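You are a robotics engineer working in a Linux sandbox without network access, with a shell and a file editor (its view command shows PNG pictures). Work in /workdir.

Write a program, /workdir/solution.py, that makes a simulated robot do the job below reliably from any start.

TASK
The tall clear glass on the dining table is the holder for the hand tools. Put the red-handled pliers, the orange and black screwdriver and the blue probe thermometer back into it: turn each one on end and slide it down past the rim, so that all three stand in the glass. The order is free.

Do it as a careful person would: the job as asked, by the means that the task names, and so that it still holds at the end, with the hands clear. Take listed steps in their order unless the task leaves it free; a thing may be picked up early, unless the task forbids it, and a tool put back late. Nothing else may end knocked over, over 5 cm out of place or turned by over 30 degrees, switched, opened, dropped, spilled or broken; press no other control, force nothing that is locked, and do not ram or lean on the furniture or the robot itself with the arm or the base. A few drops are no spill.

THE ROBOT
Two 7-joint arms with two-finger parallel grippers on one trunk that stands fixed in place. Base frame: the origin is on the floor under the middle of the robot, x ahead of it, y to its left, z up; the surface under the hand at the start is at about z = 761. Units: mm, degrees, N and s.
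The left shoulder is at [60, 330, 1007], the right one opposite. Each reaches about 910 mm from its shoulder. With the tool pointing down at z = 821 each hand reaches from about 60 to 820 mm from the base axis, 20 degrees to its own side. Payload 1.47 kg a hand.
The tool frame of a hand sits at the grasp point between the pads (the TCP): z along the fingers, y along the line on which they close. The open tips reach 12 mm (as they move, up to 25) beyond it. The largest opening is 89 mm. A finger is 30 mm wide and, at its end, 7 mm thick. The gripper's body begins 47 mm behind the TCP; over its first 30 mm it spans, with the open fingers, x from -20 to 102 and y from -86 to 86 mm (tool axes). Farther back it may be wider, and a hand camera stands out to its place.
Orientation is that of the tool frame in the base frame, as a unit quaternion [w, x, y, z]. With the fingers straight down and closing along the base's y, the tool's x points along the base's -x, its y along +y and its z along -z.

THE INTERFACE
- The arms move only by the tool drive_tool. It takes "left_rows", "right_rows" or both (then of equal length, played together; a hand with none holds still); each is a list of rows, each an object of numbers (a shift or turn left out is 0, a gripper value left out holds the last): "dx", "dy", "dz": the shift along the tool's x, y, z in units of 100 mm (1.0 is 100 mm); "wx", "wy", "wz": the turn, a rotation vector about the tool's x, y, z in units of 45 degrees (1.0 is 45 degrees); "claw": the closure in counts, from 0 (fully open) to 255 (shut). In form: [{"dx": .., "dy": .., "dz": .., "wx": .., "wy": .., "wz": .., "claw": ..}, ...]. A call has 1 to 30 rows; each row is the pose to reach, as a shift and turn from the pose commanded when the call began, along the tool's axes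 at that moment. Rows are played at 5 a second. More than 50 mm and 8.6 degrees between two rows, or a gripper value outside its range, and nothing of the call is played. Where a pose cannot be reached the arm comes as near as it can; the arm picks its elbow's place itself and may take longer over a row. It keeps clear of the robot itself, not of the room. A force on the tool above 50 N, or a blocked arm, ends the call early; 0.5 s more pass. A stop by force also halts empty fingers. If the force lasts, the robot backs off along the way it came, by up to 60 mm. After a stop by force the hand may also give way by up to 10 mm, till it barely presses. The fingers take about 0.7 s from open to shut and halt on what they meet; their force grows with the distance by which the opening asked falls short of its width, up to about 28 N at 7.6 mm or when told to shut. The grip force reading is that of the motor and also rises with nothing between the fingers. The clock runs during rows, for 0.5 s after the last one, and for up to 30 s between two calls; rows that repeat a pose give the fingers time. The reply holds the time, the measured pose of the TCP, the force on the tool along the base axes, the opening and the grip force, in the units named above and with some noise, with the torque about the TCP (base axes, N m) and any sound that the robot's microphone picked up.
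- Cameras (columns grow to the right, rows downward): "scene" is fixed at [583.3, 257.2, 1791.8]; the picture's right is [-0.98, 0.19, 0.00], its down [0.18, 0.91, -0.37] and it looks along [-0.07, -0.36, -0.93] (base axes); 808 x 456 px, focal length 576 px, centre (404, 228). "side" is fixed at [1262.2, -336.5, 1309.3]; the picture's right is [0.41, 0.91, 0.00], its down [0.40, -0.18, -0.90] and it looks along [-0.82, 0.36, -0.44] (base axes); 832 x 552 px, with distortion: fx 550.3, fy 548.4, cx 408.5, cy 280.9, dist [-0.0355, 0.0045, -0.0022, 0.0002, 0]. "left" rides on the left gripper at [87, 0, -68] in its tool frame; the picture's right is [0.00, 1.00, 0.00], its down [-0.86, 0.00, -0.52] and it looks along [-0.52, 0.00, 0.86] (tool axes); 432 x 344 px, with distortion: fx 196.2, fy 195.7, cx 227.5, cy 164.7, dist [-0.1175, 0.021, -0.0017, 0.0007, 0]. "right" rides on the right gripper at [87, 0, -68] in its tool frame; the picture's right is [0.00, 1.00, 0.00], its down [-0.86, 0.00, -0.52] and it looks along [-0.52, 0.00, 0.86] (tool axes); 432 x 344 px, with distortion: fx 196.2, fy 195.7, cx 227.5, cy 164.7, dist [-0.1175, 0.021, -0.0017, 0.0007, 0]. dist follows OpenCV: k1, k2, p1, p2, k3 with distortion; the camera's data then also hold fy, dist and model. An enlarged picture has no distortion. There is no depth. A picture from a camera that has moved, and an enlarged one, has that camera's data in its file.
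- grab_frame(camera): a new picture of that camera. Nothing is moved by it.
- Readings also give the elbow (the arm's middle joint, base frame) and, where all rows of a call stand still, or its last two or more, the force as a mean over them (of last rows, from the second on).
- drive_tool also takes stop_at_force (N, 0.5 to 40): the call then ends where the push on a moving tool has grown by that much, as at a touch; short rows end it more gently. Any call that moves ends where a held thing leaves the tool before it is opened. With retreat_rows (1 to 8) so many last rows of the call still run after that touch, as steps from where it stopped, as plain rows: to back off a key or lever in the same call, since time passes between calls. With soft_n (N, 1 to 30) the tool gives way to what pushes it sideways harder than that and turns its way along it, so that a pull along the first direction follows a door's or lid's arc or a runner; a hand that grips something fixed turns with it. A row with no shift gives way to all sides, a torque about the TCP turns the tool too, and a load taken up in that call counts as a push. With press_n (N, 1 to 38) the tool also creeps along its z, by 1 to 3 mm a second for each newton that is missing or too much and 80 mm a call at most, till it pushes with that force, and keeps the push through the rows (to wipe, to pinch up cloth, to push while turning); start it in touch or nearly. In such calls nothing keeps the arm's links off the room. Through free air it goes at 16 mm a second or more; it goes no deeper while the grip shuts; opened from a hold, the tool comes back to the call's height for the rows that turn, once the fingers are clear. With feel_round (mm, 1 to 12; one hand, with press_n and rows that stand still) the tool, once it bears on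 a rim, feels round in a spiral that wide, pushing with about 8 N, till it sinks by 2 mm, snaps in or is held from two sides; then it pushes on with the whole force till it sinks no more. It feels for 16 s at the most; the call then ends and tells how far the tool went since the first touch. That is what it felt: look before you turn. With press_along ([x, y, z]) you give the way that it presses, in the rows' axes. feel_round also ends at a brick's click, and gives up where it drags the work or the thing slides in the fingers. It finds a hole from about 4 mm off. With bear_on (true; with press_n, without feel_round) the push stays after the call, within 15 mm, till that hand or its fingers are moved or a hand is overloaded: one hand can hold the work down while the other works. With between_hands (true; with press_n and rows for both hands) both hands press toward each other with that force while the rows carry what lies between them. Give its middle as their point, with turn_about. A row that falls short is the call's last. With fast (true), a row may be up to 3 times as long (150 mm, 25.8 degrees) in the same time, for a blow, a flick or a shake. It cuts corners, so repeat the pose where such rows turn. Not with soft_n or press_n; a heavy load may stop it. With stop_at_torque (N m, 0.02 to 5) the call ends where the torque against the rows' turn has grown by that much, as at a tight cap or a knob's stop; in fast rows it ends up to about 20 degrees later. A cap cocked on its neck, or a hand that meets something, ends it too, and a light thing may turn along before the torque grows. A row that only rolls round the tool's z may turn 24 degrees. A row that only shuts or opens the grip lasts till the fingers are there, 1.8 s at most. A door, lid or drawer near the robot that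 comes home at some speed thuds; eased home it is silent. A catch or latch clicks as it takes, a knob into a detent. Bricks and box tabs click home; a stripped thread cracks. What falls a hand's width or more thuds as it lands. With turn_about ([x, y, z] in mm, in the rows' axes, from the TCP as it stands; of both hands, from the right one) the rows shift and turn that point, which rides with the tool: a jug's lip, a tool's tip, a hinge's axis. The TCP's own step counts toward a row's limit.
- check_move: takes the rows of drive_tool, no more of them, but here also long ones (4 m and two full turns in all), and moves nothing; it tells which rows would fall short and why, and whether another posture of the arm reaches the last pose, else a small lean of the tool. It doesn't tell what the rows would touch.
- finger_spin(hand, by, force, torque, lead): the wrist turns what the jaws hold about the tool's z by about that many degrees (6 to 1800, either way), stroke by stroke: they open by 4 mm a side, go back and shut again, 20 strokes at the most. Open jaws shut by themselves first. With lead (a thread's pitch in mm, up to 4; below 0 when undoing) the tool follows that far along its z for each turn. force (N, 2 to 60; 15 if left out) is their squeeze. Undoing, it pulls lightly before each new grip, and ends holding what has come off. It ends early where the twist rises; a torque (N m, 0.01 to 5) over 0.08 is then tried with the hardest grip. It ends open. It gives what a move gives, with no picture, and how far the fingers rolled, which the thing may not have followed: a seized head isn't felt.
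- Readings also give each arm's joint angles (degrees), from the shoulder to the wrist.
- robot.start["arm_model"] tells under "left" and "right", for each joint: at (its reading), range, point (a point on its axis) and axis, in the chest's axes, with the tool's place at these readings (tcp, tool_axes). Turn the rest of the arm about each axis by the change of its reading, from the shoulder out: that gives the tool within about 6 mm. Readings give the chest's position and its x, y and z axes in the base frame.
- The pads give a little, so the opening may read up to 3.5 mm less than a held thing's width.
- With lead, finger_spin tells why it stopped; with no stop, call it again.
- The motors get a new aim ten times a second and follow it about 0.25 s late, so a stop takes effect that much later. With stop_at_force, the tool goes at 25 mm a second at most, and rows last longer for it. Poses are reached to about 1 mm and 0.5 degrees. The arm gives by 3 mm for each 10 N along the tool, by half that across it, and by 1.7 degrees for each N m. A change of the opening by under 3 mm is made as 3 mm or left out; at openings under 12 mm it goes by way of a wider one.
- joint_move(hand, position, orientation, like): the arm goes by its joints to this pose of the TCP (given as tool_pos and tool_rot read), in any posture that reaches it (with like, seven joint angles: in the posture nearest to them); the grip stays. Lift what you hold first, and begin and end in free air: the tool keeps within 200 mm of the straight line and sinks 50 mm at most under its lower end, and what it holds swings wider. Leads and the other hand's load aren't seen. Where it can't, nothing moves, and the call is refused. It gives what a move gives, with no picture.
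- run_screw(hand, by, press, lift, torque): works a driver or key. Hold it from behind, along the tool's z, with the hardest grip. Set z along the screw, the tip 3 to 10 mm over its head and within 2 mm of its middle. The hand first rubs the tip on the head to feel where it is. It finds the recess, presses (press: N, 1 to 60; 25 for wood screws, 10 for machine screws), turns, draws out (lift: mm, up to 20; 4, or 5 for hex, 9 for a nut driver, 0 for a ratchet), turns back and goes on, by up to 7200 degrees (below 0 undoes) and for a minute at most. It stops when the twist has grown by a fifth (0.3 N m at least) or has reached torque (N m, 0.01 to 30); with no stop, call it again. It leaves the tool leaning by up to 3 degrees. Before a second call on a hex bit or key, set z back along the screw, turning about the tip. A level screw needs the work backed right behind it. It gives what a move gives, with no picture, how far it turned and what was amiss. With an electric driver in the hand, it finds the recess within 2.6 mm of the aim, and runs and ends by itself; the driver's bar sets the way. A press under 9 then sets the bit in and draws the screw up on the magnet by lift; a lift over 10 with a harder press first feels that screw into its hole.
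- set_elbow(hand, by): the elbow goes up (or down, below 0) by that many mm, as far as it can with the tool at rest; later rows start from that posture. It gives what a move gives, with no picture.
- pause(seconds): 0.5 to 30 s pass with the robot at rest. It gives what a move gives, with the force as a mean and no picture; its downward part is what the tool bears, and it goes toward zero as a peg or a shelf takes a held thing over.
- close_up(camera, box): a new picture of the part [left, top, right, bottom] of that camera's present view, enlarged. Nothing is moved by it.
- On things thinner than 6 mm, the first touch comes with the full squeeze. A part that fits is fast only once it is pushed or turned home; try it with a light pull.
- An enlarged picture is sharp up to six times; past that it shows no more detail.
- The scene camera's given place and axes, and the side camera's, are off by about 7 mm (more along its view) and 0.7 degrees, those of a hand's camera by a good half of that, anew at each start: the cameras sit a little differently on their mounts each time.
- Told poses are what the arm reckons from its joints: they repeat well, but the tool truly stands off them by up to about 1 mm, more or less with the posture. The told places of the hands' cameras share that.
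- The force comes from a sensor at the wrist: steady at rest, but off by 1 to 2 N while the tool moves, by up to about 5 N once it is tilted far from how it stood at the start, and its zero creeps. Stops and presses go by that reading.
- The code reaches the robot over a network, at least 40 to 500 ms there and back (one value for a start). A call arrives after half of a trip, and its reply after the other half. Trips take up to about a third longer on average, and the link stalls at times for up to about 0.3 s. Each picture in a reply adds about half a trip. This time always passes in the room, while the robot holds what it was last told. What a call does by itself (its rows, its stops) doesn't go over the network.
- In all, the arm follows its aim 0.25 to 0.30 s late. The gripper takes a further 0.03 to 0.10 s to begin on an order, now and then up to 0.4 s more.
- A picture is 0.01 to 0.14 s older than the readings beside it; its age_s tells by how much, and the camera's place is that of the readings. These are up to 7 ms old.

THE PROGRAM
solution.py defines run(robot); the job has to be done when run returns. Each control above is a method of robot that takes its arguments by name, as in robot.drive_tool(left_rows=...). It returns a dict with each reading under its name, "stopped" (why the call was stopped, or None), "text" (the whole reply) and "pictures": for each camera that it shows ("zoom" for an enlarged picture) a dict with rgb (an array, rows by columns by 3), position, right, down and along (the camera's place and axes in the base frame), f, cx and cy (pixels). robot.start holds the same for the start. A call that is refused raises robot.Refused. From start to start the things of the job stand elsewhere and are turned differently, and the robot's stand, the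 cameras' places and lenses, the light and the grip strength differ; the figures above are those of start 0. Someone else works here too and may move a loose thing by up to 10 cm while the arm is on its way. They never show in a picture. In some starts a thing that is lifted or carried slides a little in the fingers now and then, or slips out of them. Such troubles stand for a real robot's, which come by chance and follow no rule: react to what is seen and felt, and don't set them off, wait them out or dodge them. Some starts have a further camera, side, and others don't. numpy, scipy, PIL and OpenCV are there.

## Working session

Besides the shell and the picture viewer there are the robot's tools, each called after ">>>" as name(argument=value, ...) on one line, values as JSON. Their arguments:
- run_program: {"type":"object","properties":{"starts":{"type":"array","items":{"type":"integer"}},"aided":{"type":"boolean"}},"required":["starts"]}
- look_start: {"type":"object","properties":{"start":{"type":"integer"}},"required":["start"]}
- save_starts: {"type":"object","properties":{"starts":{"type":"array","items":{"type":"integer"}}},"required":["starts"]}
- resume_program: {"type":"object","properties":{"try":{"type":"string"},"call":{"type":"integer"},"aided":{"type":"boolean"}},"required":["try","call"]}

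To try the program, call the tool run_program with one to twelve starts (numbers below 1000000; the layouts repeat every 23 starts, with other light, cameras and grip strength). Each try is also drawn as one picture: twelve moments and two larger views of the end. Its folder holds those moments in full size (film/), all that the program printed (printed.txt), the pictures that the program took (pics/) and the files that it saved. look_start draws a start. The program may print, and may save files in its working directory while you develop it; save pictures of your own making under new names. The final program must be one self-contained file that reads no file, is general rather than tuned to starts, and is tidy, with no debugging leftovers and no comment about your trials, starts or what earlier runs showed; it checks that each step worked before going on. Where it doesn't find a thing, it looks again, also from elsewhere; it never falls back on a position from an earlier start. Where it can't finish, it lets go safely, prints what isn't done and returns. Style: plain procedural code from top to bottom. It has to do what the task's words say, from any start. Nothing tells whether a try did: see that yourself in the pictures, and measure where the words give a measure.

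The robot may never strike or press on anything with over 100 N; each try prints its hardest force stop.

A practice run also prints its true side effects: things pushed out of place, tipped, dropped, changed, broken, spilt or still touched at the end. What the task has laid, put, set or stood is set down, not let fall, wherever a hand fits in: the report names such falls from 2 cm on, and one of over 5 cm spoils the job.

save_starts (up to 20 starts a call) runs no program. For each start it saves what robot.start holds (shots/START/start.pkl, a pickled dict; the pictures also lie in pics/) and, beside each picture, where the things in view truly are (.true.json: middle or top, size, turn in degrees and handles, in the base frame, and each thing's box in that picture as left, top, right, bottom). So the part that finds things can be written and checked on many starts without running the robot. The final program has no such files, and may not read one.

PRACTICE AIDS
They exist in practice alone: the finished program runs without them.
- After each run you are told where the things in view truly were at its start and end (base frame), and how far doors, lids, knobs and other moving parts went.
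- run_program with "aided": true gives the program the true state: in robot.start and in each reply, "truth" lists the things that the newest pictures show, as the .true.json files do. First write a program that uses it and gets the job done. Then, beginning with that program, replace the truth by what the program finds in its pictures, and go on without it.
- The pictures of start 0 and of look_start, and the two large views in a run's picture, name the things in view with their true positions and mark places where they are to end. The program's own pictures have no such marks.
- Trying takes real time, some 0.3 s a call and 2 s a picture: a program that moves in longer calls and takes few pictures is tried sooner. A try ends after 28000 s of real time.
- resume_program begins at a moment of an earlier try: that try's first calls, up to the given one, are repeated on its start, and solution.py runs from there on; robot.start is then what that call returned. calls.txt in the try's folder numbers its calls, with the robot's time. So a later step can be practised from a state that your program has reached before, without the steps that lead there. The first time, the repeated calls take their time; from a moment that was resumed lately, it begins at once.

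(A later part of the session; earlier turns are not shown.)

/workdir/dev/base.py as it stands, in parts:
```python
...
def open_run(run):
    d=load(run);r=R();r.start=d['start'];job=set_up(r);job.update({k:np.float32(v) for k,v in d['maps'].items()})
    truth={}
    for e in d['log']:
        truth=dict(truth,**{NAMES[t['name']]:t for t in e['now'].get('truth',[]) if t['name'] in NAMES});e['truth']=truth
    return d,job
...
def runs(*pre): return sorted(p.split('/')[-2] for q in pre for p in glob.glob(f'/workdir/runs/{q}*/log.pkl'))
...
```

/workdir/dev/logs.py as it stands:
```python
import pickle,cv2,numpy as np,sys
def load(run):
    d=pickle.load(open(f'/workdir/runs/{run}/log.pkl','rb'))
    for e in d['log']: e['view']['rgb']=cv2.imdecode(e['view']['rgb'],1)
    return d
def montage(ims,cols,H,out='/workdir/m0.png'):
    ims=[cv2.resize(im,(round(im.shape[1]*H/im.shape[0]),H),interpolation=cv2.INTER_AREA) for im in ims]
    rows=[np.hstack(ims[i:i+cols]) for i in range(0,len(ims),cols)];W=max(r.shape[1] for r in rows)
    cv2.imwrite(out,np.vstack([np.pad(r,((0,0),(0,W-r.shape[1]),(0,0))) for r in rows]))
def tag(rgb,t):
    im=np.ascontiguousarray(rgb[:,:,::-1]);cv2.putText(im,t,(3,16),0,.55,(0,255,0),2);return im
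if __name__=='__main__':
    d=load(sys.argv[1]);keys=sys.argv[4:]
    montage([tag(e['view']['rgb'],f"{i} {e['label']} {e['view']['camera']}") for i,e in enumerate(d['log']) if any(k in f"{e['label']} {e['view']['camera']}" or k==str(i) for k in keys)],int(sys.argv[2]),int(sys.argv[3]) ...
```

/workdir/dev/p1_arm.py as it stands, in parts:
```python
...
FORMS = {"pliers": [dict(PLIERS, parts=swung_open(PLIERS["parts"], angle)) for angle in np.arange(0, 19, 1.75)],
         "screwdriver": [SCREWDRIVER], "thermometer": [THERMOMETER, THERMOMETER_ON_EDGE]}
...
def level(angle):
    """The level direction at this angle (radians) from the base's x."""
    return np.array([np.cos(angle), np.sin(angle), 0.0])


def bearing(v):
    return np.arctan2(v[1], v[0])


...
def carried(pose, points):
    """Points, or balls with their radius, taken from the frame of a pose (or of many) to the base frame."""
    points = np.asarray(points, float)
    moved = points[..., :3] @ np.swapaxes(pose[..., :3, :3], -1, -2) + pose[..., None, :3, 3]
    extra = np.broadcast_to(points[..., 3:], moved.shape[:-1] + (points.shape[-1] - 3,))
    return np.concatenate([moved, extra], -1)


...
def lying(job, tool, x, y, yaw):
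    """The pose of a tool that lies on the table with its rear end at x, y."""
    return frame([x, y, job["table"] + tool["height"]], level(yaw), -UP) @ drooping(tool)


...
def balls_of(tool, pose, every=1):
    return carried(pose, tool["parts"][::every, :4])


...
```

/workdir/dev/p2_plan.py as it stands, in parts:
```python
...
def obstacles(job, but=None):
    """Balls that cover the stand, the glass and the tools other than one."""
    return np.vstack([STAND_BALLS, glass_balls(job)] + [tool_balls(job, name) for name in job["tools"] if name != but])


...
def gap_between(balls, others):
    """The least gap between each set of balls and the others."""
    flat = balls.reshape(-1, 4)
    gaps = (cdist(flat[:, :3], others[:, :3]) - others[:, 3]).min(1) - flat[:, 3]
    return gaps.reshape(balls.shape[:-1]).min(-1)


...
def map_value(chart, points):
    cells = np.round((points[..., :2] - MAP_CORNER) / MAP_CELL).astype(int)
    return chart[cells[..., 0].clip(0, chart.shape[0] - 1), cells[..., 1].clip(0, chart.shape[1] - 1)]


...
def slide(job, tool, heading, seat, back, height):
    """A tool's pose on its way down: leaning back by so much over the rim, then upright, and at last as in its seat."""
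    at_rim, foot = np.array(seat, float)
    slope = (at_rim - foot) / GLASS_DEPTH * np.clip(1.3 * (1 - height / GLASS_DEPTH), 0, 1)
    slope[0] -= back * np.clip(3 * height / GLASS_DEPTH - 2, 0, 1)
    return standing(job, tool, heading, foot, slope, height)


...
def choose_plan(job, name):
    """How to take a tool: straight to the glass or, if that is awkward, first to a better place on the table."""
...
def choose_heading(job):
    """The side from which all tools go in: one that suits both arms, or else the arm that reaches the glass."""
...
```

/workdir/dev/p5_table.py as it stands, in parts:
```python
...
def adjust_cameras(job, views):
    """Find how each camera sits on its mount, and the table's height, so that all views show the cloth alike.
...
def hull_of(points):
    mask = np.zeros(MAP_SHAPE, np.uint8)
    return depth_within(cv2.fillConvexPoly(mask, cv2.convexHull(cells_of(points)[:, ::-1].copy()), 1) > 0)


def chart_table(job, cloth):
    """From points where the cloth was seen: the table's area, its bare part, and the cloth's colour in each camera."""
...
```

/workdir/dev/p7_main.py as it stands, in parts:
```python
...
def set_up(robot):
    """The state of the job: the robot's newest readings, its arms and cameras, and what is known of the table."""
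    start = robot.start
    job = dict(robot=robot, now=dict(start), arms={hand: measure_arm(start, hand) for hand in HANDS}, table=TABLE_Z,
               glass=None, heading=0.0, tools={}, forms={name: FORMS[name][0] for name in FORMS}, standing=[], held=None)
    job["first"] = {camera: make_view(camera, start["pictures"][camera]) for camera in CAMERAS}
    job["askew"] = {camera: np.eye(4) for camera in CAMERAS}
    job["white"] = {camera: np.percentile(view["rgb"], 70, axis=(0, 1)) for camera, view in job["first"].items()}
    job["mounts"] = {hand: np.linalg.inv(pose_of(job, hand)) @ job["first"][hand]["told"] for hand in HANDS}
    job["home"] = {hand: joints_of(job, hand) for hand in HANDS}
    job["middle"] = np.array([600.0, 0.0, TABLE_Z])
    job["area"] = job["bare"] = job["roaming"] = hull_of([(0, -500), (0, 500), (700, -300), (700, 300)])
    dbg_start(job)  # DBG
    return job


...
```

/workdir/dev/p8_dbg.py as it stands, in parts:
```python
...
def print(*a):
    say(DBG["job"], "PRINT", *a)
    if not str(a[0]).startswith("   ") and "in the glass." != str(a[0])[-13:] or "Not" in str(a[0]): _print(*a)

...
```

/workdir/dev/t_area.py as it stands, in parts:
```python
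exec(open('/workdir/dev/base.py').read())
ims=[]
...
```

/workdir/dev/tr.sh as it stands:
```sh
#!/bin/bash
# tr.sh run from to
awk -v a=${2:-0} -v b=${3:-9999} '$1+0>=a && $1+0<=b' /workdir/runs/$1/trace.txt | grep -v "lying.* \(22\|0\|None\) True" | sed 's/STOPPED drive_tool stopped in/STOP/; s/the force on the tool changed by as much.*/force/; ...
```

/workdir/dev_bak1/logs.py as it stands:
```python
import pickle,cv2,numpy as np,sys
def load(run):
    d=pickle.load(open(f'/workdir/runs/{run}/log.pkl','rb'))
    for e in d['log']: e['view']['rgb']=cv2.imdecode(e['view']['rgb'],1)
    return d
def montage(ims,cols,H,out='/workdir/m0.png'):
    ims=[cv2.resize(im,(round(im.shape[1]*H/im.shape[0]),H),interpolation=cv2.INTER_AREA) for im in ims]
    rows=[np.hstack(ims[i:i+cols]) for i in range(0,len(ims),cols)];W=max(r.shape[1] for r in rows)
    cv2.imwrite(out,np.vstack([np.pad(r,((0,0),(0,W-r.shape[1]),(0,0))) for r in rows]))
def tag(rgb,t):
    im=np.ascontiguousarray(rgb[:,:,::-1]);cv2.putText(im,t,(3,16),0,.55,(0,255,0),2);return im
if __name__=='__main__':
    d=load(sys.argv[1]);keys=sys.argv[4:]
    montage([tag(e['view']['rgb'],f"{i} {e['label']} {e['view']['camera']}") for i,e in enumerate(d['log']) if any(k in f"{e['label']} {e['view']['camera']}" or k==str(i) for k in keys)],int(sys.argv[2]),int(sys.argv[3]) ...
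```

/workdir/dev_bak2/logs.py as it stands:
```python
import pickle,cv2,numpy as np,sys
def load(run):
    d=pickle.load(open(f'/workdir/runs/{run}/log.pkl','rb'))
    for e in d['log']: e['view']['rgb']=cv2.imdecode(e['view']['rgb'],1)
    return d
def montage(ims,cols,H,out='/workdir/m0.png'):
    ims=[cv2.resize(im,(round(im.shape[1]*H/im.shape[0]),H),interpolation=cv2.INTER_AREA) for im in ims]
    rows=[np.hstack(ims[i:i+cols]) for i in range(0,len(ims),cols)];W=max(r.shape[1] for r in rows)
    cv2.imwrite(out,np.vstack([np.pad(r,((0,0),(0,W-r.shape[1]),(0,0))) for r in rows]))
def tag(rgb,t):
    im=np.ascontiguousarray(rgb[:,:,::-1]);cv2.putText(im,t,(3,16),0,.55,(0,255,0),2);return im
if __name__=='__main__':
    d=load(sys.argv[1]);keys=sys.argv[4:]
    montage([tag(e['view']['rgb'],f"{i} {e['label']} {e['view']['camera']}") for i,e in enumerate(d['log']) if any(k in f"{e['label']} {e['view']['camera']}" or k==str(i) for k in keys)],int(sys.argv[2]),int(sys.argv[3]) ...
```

View /workdir/m0.png

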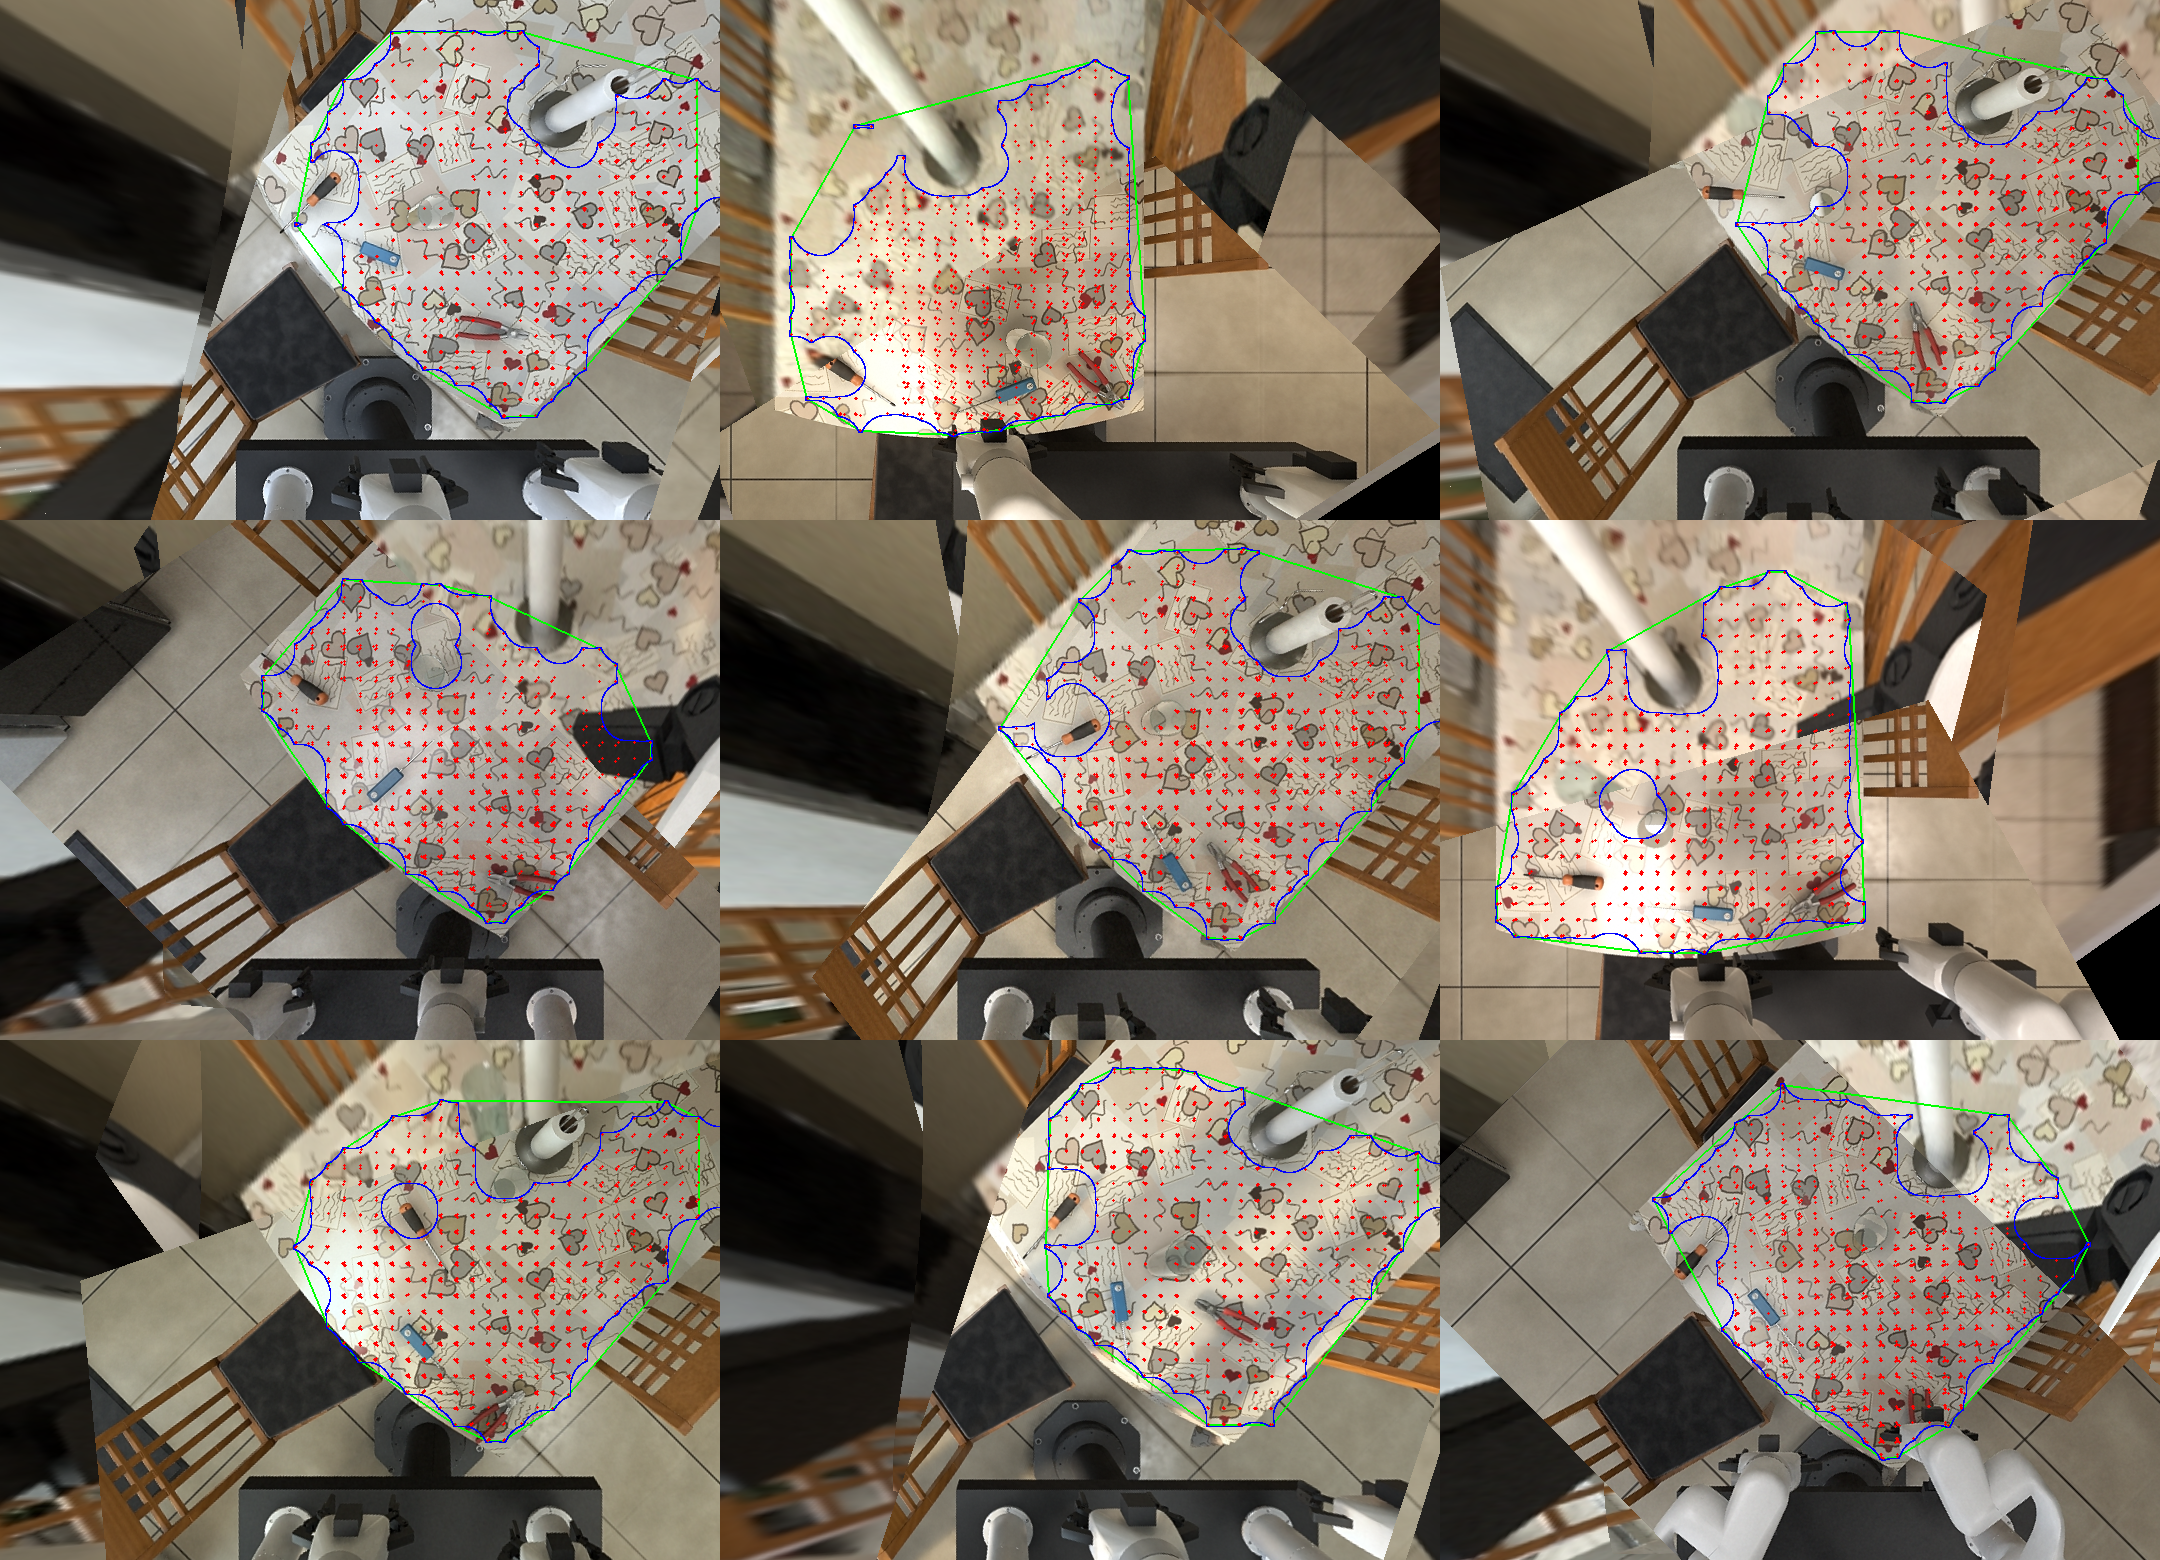

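```bash
cd /workdir; cat > dev/mkjobs.py <<'EOF'
exec(open('/workdir/dev/base.py').read())
jobs={}
for run in runs(*sys.argv[1:]):
    n=int(run.split('start')[1])%23
    if n in jobs: continue
    d,job=open_run(run);L=d['log']
    views=list(job['first'].values())+[e['view'] for e in L[:5]]
    adjust_cameras(job,views[:3]);cloth=adjust_cameras(job,views);chart_table(job,cloth)
    e=[e for e in L if e['label'].startswith('go_down')][0]
    for k in ('glass','tools'): job[k]=e['state'][k]
    things = [job["glass"]] + [carried(pose, [(90, 0, 0)])[0, :2] for pose in job["tools"].values()]
    near = hull_of(things + [arm["shoulder"][:2] for arm in job["arms"].values()]) + 90
    job["roaming"] = np.maximum(near, np.minimum(job["area"], job["bare"] - 40))
    job['heading']=choose_heading(job)
    jobs[n]={k:(np.float32(v) if k in('area','bare','roaming') else v) for k,v in job.items() if k not in('robot','first','forms','dbg')}
    jobs[n]['now']={k:v for k,v in job['now'].items() if k!='pictures'}
pickle.dump(jobs,open('/workdir/dev/jobs.pkl','wb'));print(sorted(jobs))
EOF
cat > dev/t_moved.py <<'EOF'
exec(open('/workdir/dev/base.py').read())
jobs=pickle.load(open('/workdir/dev/jobs.pkl','rb'))
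def moved_case(n,name,k):
    job=copy.deepcopy(jobs[n]);job['forms']={m:FORMS[m][0] for m in FORMS};tool=job['forms'][name]
    for m in list(FORMS)[:list(FORMS).index(name)]:
        t=FORMS[m][0];job['tools'][m]=slide(job,t,job['heading'],((15,0),(2,0)) if m=='pliers' else ((19,0),(-22,0)),0,0);job['standing'].append(m)
    rng=np.random.default_rng([n,k,len(name)]);p=job['tools'][name]
    while k:
        c=carried(p,[(90,0,0)])[0]+rng.uniform(45,100)*level(rng.uniform(0,2*np.pi));y=bearing(p[:3,0])+rng.uniform(-.6,.6)
        q=lying(job,tool,*(c-90*level(y))[:2],y)
        if gap_between(balls_of(tool,q),obstacles(job,name))>10 and map_value(job['area'],carried(q,[(70,0,0)]))[0]>min(10,map_value(job['area'],carried(p,[(70,0,0)]))[0]): job['tools'][name]=q;break
    return job
def case(a):
    job=moved_case(*a);t0=time.time();pl=choose_plan(job,a[1])
    return a,pl and (round(float(pl['cost']),1),pl['rest'] is None,pl['lean']),time.time()-t0
if __name__=='__main__':
    from multiprocessing import Pool
    cv2.setNumThreads(1)
    res=Pool(2).map(case,[(n,name,k) for n in sorted(jobs) for name in FORMS for k in range(int(sys.argv[1]))],1)
    pickle.dump(res,open('/tmp/moved.pkl','wb'))
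    for name in FORMS:
        r=[x for x in res if x[0][1]==name]
        print(name,len(r),'none',[x[0][::2] for x in r if x[1] is None],'costly',[(x[0][::2],x[1]) for x in r if x[1] and x[1][0]>9],'direct',sum(bool(x[1] and x[1][1]) for x in r),'max time',round(max(x[2] for x in r)))
EOF
export OMP_NUM_THREADS=1 OPENBLAS_NUM_THREADS=1; time python3 dev/mkjobs.py 011 010 009; time python3 dev/t_moved.py 6
```

```text
[0, 3, 4, 5, 6, 7, 8, 10, 11, 12, 13, 14, 15, 16, 17, 18, 19, 20, 21, 22]
pliers 120 none [] costly [] direct 119 max time 2
screwdriver 120 none [(7, 2), (12, 4), (12, 5), (16, 1), (16, 2), (16, 4), (16, 5), (17, 3), (18, 3), (22, 4), (22, 5)] costly [] direct 53 max time 3
thermometer 120 none [(21, 3), (22, 1), (22, 5)] costly [] direct 86 max time 3
real	1m39.080s
user	1m37.307s
sys	0m1.870s

real	2m13.469s
user	4m23.116s
sys	0m0.237s
```

```bash
cd /workdir; W=135 dev/tr.sh 011_start19 200 480 | grep -v "stands \|STANDING\|search" | head -50
```

```text
 208.1 [67] shut 33.6 for 32.0
 210.5 [70] held screwdriver True [69 59 38] w 33.6 tip moved [-2.2  1.5  4.2] turn [-1.  -1.4  0.9] off [-1. -2. -7.] yaw -1 tilt 5/0
 215.6 [73] held screwdriver True [64 64 26] w 33.6 tip moved [-0.8 -1.1  2.6] turn [-1.7 -1.  -0.5] off [-1. -1. -7.] yaw -0 tilt 4/2
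 227.7 [78] STOP row 13 (left hand): force
 227.7 [78] laid screwdriver gap -2.5
 232.1 [83] PLAN screwdriver right (20, 1) 0.4 direct
 249.1 [84] lying screwdriver 42 True (1.0, 0) [649.4  39.8] 90.0 off [-1. -2. -5.] yaw 0 tilt 3/0
 263.3 [87] shut 33.6 for 32.0
 265.8 [90] held screwdriver True [85 69 48] w 33.6 tip moved [ 0.1  2.2 -3.2] turn [-0.1  1.7  1.4] off [-1. -3. -4.] yaw -0 tilt 2/1
 274.0 [93] held screwdriver True [61 85 60] w 33.6 tip moved [ 2.4  0.3 -0.3] turn [-0.7 -1.3 -0. ] off [ 2. -2. -1.] yaw 159 tilt 89/
 274.0 [95] entry 0 [ 10.  -2. -20.  -2.] back 0.0 lowest 0.0 crowding 1.02
 279.5 [98] held screwdriver True [83 81 40] w 33.6 tip moved [0.7 0.1 2.3] turn [-3.8 -0.7  0.2] off [ 3. -2. -1.] yaw -157 tilt 89/87
 279.5 [98] glass [ 0 51 69] off [-1.3 -1.5]
 285.0 [101] held screwdriver True [82 85 50] w 33.6 tip moved [-0.8  0.5 -1.5] turn [-2.   0.1  0.3] off [ 2. -2. -1.] yaw -7 tilt 87/
 285.0 [101] glass [ 0 58 60] off [-1.3 -1.5]
 289.8 [104] held screwdriver True [88 87 62] w 33.6 tip moved [0.5 0.5 0.1] turn [-1.2  0.3  0.1] off [ 1. -2. -1.] yaw -2 tilt 81/78
 289.8 [104] glass [18 61 30] off [-1.3 -1.5]
 298.6 [104] STOP row 11 (right hand): force
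 298.6 [104] down at 1.6 lowest 0.0
 306.3 [110] PLAN thermometer left (20, 1) 0.7 direct
 324.4 [111] lying thermometer 42 True (0.93, 0) [ 376.9 -116.8] 31.3 off [-2.  0. -1.] yaw 0 tilt -0/0
 337.7 [114] shut 31.9 for 32.0
 340.3 [114] STOP row 8 (left hand): the held thing left the tool; the commanded pose is now the measured one
 340.3 [114] The thermometer slipped out of the fingers.
 345.5 [119] PLAN thermometer left (20, 1) 0.6 direct
 353.5 [120] lying thermometer 42 True (0.92, 0) [ 383.1 -122. ] 41.7 off [-2.  0. -1.] yaw -0 tilt -0/0
 366.9 [123] shut 31.9 for 32.0
 368.6 [123] STOP row 5 (left hand): the held thing left the tool; the commanded pose is now the measured one
 368.6 [123] The thermometer slipped out of the fingers.
 373.9 [128] PLAN thermometer left (20, 1) 0.6 direct
 381.9 [129] lying thermometer 42 True (0.94, 0) [ 383.3 -122.3] 42.5 off [-1.  0. -1.] yaw -0 tilt -0/0
 395.6 [132] shut 31.9 for 32.0
 397.4 [132] STOP row 6 (left hand): the held thing left the tool; the commanded pose is now the measured one
 397.4 [132] The thermometer slipped out of the fingers.
 402.7 [137] PLAN thermometer left (20, 1) 0.6 direct
 411.5 [138] lying thermometer 42 True (0.94, 0) [ 380.6 -121.4] 43.1 off [-1.  0. -1.] yaw 0 tilt -0/0
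 424.8 [141] shut 31.9 for 32.0
 427.0 [141] STOP row 8 (left hand): the held thing left the tool; the commanded pose is now the measured one
 427.0 [141] The thermometer slipped out of the fingers.
 432.3 [146] PLAN thermometer left (20, 1) 0.6 direct
 440.2 [147] lying thermometer 42 True (0.94, 0) [ 386.5 -133.3] 52.5 off [-2. -0. -1.] yaw -1 tilt -0/0
 453.7 [150] shut 31.9 for 32.0
 455.8 [150] STOP row 8 (left hand): the held thing left the tool; the commanded pose is now the measured one
 455.8 [150] The thermometer slipped out of the fingers.
 461.1 [155] PLAN thermometer left (20, 1) 0.6 direct
 469.3 [156] lying thermometer 42 True (0.95, 0) [ 375.6 -121.1] 39.1 off [-2. -0. -1.] yaw 0 tilt -0/0
```

```bash
cd /workdir; ls; ls dev; wc -l dev/p*.py; cat dev/build.sh; cat dev/p1_arm.py
```

```text
__pycache__
dev
dev_bak1
dev_bak2
m0.png
m1.png
pics
runs
shots
solution.py
start0
tab.py
base.py
build.sh
chairs.py
common.py
ed.py
exp1.py
jobs.pkl
kin0.py
kin1.py
logs.py
mkjobs.py
mm.py
mont.py
p1_arm.py
p2_plan.py
p3_move.py
p4_cam.py
p5_table.py
p6_see.py
p7_main.py
p8_dbg.py
proto_main.py
t_area.py
t_cal.py
t_cal2.py
t_col.py
t_col2.py
t_dbg.py
t_droop.py
t_find.py
t_fit.py
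t_forms.py
t_g2.py
t_glass.py
t_hand.py
t_map.py
t_moved.py
t_plan.py
t_shape.py
t_stand.py
t_tint.py
tr.sh
truthjob.py
  257 dev/p1_arm.py
  371 dev/p2_plan.py
  112 dev/p3_move.py
  118 dev/p4_cam.py
  116 dev/p5_table.py
  267 dev/p6_see.py
  433 dev/p7_main.py
   63 dev/p8_dbg.py
   98 dev/proto_main.py
 1835 total
#!/bin/bash
cd /workdir/dev
if [ "$1" = final ]; then
  cat p1_arm.py p2_plan.py p3_move.py p4_cam.py p5_table.py p6_see.py p7_main.py | grep -v '# DBG$' > ../solution.py
else
  cat p1_arm.py p2_plan.py p3_move.py p4_cam.py p5_table.py p6_see.py p7_main.py p8_dbg.py > ../solution.py
fi
python3 -m py_compile ../solution.py && wc -l ../solution.py
import itertools

import cv2
import numpy as np
from scipy import ndimage, optimize
from scipy.spatial.distance import cdist
from scipy.spatial.transform import Rotation

HANDS = ("left", "right")
CAMERAS = HANDS + ("scene",)
UP = np.array([0.0, 0.0, 1.0])
TABLE_Z = 761.0

# The glass: height, thickness of its bottom, outer radii and thickness of its wall (mm).
GLASS_HEIGHT, GLASS_FLOOR = 150.0, 8.0
GLASS_DEPTH = GLASS_HEIGHT - GLASS_FLOOR
RIM_RADIUS, FOOT_RADIUS, GLASS_WALL = 38.5, 30.0, 3.5

RED, ORANGE, BLUE, BLACK, STEEL = range(5)


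def chain(stations, colour, step=6.0):
    """Balls (x, y, z, radius, colour) along the stations of a tool's part, and their mirror images in y and z."""
    x, y, z, radius = np.array(stations, float).T
    at = np.linspace(x[0], x[-1], max(2, round((x[-1] - x[0]) / step) + 1))
    return [(a, left * np.interp(a, x, y), low * np.interp(a, x, z), np.interp(a, x, radius), colour)
            for left in (1, -1)[:1 + y.any()] for low in (1, -1)[:1 + z.any()] for a in at]


def swung_open(parts, angle):
    """The pliers' balls with each half turned by this angle (degrees) about their hinge."""
    halves = (parts[:, 0] - HINGE + 1j * parts[:, 1]) * np.exp(1j * np.radians(angle) * np.sign(parts[:, 1] * (parts[:, 0] - HINGE)))
    return np.column_stack([halves.real + HINGE, halves.imag, parts[:, 2:]])


# A tool's frame has its origin at the rear end, x towards the tip and z towards the side it lies on.
# height, droop: of its axis as it lies; gap: between the finger tips and the table as it is taken;
# grip: where along it to hold it for the glass; balance: where to hold it to lay it elsewhere;
# leans: (lean of the fingers towards the tip, camera towards the tip or away from it) for the glass, with their cost;
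# seat: where its axis is to pass the rim and the floor of the glass, ahead of and left of the middle as the hand sees it.
HINGE = 131.0
LIGHT_LEANS = {(10, 1): 0.4, (20, 1): 0.0, (32, 1): 0.3, (42, 1): 1.2, (10, -1): 0.4}
# The heavy pliers stay put only if the pads lie squarely on their handles.
PLIERS = dict(
    name="pliers", length=174.0, width=55.0, height=8.0, droop=-1.2, gap=1.0, grip=20.0, balance=(70.0, 92.0),
    leans={(2, 1): 0.2, (2, -1): 0.0}, seat=((15, 0), (2, 0)),
    parts=np.array(chain([(6, 20.3, 0, 6.2), (35, 20.8, 0, 6.7), (70, 18.2, 0, 7.1), (94, 14.5, 0, 8.2)], RED)
                   + chain([(106, 10, 0, 5), (122, 5, 0, 6), (145, 6, 0, 6), (169, 1, 0, 5)], STEEL, step=9)))
SCREWDRIVER = dict(
    name="screwdriver", length=204.0, width=33.0, height=14.5, droop=3.3, gap=4.0, grip=30.0, balance=(50.0, 35.0),
    leans=LIGHT_LEANS, seat=((4, 0), (-11, 0)),
    parts=np.array(chain([(10.5, 4.7, 4.7, 10.5), (14.5, 4.8, 4.8, 10.6)], ORANGE, step=4)
                   + chain([(24, 0, 0, 16), (56, 0, 0, 16), (70, 0, 0, 14)], BLACK, step=7.5)
                   + chain([(81, 4.0, 4.0, 7.8), (87, 4.0, 4.0, 7.8), (94.5, 4.4, 4.4, 8)], ORANGE, step=4.5)
                   + chain([(106, 0, 0, 3), (201, 0, 0, 3)], STEEL, step=8)))
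THERMOMETER = dict(
    name="thermometer", length=215.0, width=32.0, height=8.0, droop=0.0, gap=1.0, grip=34.0, balance=(55.0,),
    leans=LIGHT_LEANS, seat=((-19, 0), (-16, 9)),
    parts=np.array(chain([(4.5, 11.5, 3.5, 4.5), (95.5, 11.5, 3.5, 4.5)], BLUE, step=5.5)
                   + chain([(8, 0, 0, 8), (92, 0, 0, 8)], BLUE, step=8) + chain([(103, 0, 0, 2), (213, 0, 0, 2)], STEEL, step=8)))
# On its narrow side the thermometer is taken by its faces, well ahead of its button.
THERMOMETER_ON_EDGE = dict(
    THERMOMETER, width=16.0, height=16.0, gap=7.0, grip=54.0, balance=(68.0,), seat=((-16, 0), (-16, 9)),
    leans={(10, 1): 0.3, (20, 1): 0.0, (30, 1): 0.3, (10, -1): 0.4}, parts=THERMOMETER["parts"][:, [0, 2, 1, 3, 4]])
# The forms in which each tool may be found, in the order in which the tools go into the glass.
FORMS = {"pliers": [dict(PLIERS, parts=swung_open(PLIERS["parts"], angle)) for angle in np.arange(0, 19, 1.75)],
         "screwdriver": [SCREWDRIVER], "thermometer": [THERMOMETER, THERMOMETER_ON_EDGE]}

# The hand behind its fingers as balls in the tool frame, and the robot's own stand in the base frame.
HAND_BALLS = np.array([(0, 56, -45, 26), (0, -56, -45, 26), (0, 0, -70, 30), (0, 35, -90, 38), (0, -35, -90, 38),
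                       (45, 0, -72, 26), (82, 0, -70, 28), (0, 0, -140, 48), (-42, 0, -125, 28),
                       (0, 0, -195, 48), (0, 0, -247, 52)], float)
STAND_BALLS = np.array([(-90, 0, z, 45) for z in range(780, 1700, 60)]
                       + [(60, y, 660, 120) for y in range(-420, 421, 70)], float)

HOVER = 80.0  # height from which the hand goes down to a lying tool
OVER_RIM = 22.0  # how high the tip passes over the rim
STAND_OFF = 80.0  # how far before the glass a tool is brought upright
LET_GO = 14.0  # by how much the fingers open to let a tool go
LONGEST_DROP = 15.0  # how far a tool may slide down by itself where the hand can't follow it into the glass
DETOUR_COST = 3.5  # what a straight plan may cost beyond the best, before laying the tool elsewhere is weighed
MOST_TRIES = 8  # how often a tool is taken up at the most
FULL_OPENING = 88.7
CHAIR_HEIGHT = 300.0  # over the table

# Places from which the hands look at the table: how far round from the robot's side (degrees), how far off, and the camera's rolls.
ALL_ROLLS = range(-150, 181, 30)
STATIONS = ((25, 600, (-30, 0, 30)), (70, 520, (-120, -90, -60, 60, 90, 120)), (-10, 480, ALL_ROLLS), (45, 700, ALL_ROLLS))

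# Maps of the table: the corner and cell size (mm), and the number of cells along x and y.
MAP_CORNER, MAP_CELL, MAP_SHAPE = np.array([0.0, -750.0]), 2.5, (520, 720)


# ---------------------------------------------------------------- geometry

def unit(v):
    return v / np.linalg.norm(v, axis=-1, keepdims=True)


def level(angle):
    """The level direction at this angle (radians) from the base's x."""
    return np.array([np.cos(angle), np.sin(angle), 0.0])


def bearing(v):
    return np.arctan2(v[1], v[0])


def frame(origin, x, z):
    """The pose with this origin and x axis, and with its z axis as near to z as can be."""
    x = unit(np.asarray(x, float))
    y = unit(np.cross(z, x))
    pose = np.eye(4)
    pose[:3] = np.stack([x, y, np.cross(x, y), origin], 1)
    return pose


def step(shift=(0, 0, 0), turn=(0, 0, 0)):
    """The pose made of a shift (mm) and a rotation vector (degrees)."""
    pose = np.eye(4)
    pose[:3, :3] = Rotation.from_rotvec(turn, degrees=True).as_matrix()
    pose[:3, 3] = shift
    return pose


def shifted(pose, shift):
    pose = pose.copy()
    pose[:3, 3] += shift
    return pose


def carried(pose, points):
    """Points, or balls with their radius, taken from the frame of a pose (or of many) to the base frame."""
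    points = np.asarray(points, float)
    moved = points[..., :3] @ np.swapaxes(pose[..., :3, :3], -1, -2) + pose[..., None, :3, 3]
    extra = np.broadcast_to(points[..., 3:], moved.shape[:-1] + (points.shape[-1] - 3,))
    return np.concatenate([moved, extra], -1)


def apart(a, b):
    """Distance (mm) and angle (degrees) between two poses."""
    turn = Rotation.from_matrix(a[:3, :3].T @ b[:3, :3]).magnitude()
    return np.linalg.norm(a[:3, 3] - b[:3, 3]), np.degrees(turn)


def lying(job, tool, x, y, yaw):
    """The pose of a tool that lies on the table with its rear end at x, y."""
    return frame([x, y, job["table"] + tool["height"]], level(yaw), -UP) @ drooping(tool)


def drooping(tool):
    """How a lying tool's axis tips from the level, about its handle."""
    return step((30, 0, 0), (0, -tool["droop"], 0)) @ step((-30, 0, 0))


def tip_of(tool, pose):
    return pose[:3, 3] + tool["length"] * pose[:3, 0]


def balls_of(tool, pose, every=1):
    return carried(pose, tool["parts"][::every, :4])


def gripped(tool):
    """The form that a tool takes between the fingers, which shut the pliers."""
    return PLIERS if tool["name"] == "pliers" else tool


# ---------------------------------------------------------------- the arms' kinematics

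def about_z(angle):
    c, s, o = np.cos(angle), np.sin(angle), np.zeros_like(angle)
    return np.stack([c, -s, o, s, c, o, o, o, o + 1], -1).reshape(np.shape(angle) + (3, 3))


def about_y(angle):
    c, s, o = np.cos(angle), np.sin(angle), np.zeros_like(angle)
    return np.stack([c, o, s, o, o + 1, o, -s, o, c], -1).reshape(np.shape(angle) + (3, 3))


def measure_arm(start, hand):
    """Link vectors of an arm with all joints at zero, where its axes lie along z and y in turn."""
    model = start["arm_model"][hand]
    undo, points, signs = np.eye(4), [], []
    for axis, point, angle in zip(model["axis"], model["point"], model["at"]):
        points.append(carried(undo, [point])[0])
        signs.append(np.sign((undo[:3, :3] @ axis).sum()))
        undo = undo @ step(point, -angle * unit(np.array(axis))) @ step(-np.array(point))
    flat = np.array([1, 0, 1])
    low, high = np.array(model["range"]).T
    return dict(shoulder=points[0] + start["chest position"], signs=np.array(signs),
                upper=(points[3] - points[0]) * flat, fore=(points[5] - points[3]) * flat,
                hand=(carried(undo, [model["tcp"]])[0] - points[5]) * flat,
                axes=np.round(undo[:3, :3] @ np.array(model["tool_axes"]).T),
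                low=np.maximum(low, [-175, -110, -175, 0, -175, -80, -175]),
                high=np.minimum(high, [175, 110, 175, 170, 175, 150, 175]))


def forward(arm, joints):
    """Tool poses, elbows and wrists for rows of joint angles."""
    q = np.radians(np.atleast_2d(joints) * arm["signs"]).T
    upper = about_z(q[0]) @ about_y(q[1]) @ about_z(q[2])
    fore = upper @ about_y(q[3])
    hand = fore @ about_z(q[4]) @ about_y(q[5])
    elbow = arm["shoulder"] + upper @ arm["upper"]
    wrist = elbow + fore @ arm["fore"]
    pose = np.tile(np.eye(4), (len(elbow), 1, 1))
    pose[:, :3, :3] = hand @ about_z(q[6]) @ arm["axes"]
    pose[:, :3, 3] = wrist + hand @ arm["hand"]
    return pose, elbow, wrist


def straight_elbow(arm):
    """The elbow's angle (radians) with the arm stretched."""
    return np.arctan2(arm["upper"][0], arm["upper"][2]) - np.arctan2(arm["fore"][0], arm["fore"][2])


def inverse(arm, pose):
    """Postures that reach a pose: for each angle of the last joint, the others follow in closed form."""
    q7 = np.radians(np.arange(-174.0, 175.0, 2.0))
    hand = pose[:3, :3] @ arm["axes"].T @ about_z(-q7)
    span = pose[:3, 3] - hand @ arm["hand"] - arm["shoulder"]
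    a, b = np.linalg.norm(arm["upper"]), np.linalg.norm(arm["fore"])
    cosine = ((span ** 2).sum(1) - a * a - b * b) / (2 * a * b)
    q4 = np.arccos(np.clip(cosine, -1, 1)) + straight_elbow(arm)
    in_fore = about_y(-q4) @ arm["upper"] + arm["fore"]
    in_hand = np.einsum("nji,nj->ni", hand, span)
    sine = -in_hand[:, 1] / in_fore[:, 0]
    valid = (abs(cosine) < 1) & (abs(sine) < 1)
    q7, hand, q4, in_fore, in_hand, sine = (np.concatenate([v[valid]] * 2) for v in (q7, hand, q4, in_fore, in_hand, sine))
    q5 = np.where(np.arange(len(sine)) < len(sine) / 2, np.arcsin(sine), np.pi - np.arcsin(sine))
    q6 = np.arctan2(in_fore[:, 0] * np.cos(q5), in_fore[:, 2]) - np.arctan2(in_hand[:, 0], in_hand[:, 2])
    upper = hand @ about_y(-q6) @ about_z(-q5) @ about_y(-q4)
    found = [np.stack([np.arctan2(k * upper[:, 1, 2], k * upper[:, 0, 2]), k * np.arccos(np.clip(upper[:, 2, 2], -1, 1)),
                       np.arctan2(k * upper[:, 2, 1], -k * upper[:, 2, 0]), q4, q5, q6, q7], 1) for k in (1, -1)]
    joints = (np.degrees(np.vstack(found)) * arm["signs"] + 180) % 360 - 180
    usable = ((joints > arm["low"] + 5) & (joints < arm["high"] - 5)).all(1) & (abs(joints[:, 2]) < 120)
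    return joints[usable & (joints[:, 3] > np.degrees(straight_elbow(arm)) + 8)]


def arm_balls(arm, joints):
    """Tool poses, and balls that cover hand and links, for rows of joint angles."""
    pose, elbow, wrist = forward(arm, joints)
    links = [wrist + k * (elbow - wrist) for k in (0, 0.25, 0.5, 0.75, 1)] + [(elbow + arm["shoulder"]) / 2]
    links = np.concatenate([np.stack(links, 1), np.full((len(pose), len(links), 1), 65.0)], -1)
    return pose, np.concatenate([carried(pose, HAND_BALLS), links], 1)


def finger_reach(opening):
    """How far the finger tips stand out beyond the TCP: they swing on an arc as they close."""
    return np.sqrt(55.0 ** 2 - (opening / 2 - 8.9) ** 2) - 30.0


def finger_balls(opening):
    tip = finger_reach(opening)
    return np.array([(x, side * (opening / 2 + r - 0.5), tip - back, r) for side in (1, -1)
                     for back, r, across in ((4, 4.5, (-11, -4, 4, 11)), (15, 6, (-9, 0, 9)), (30, 9, (-7, 7))) for x in across])
```

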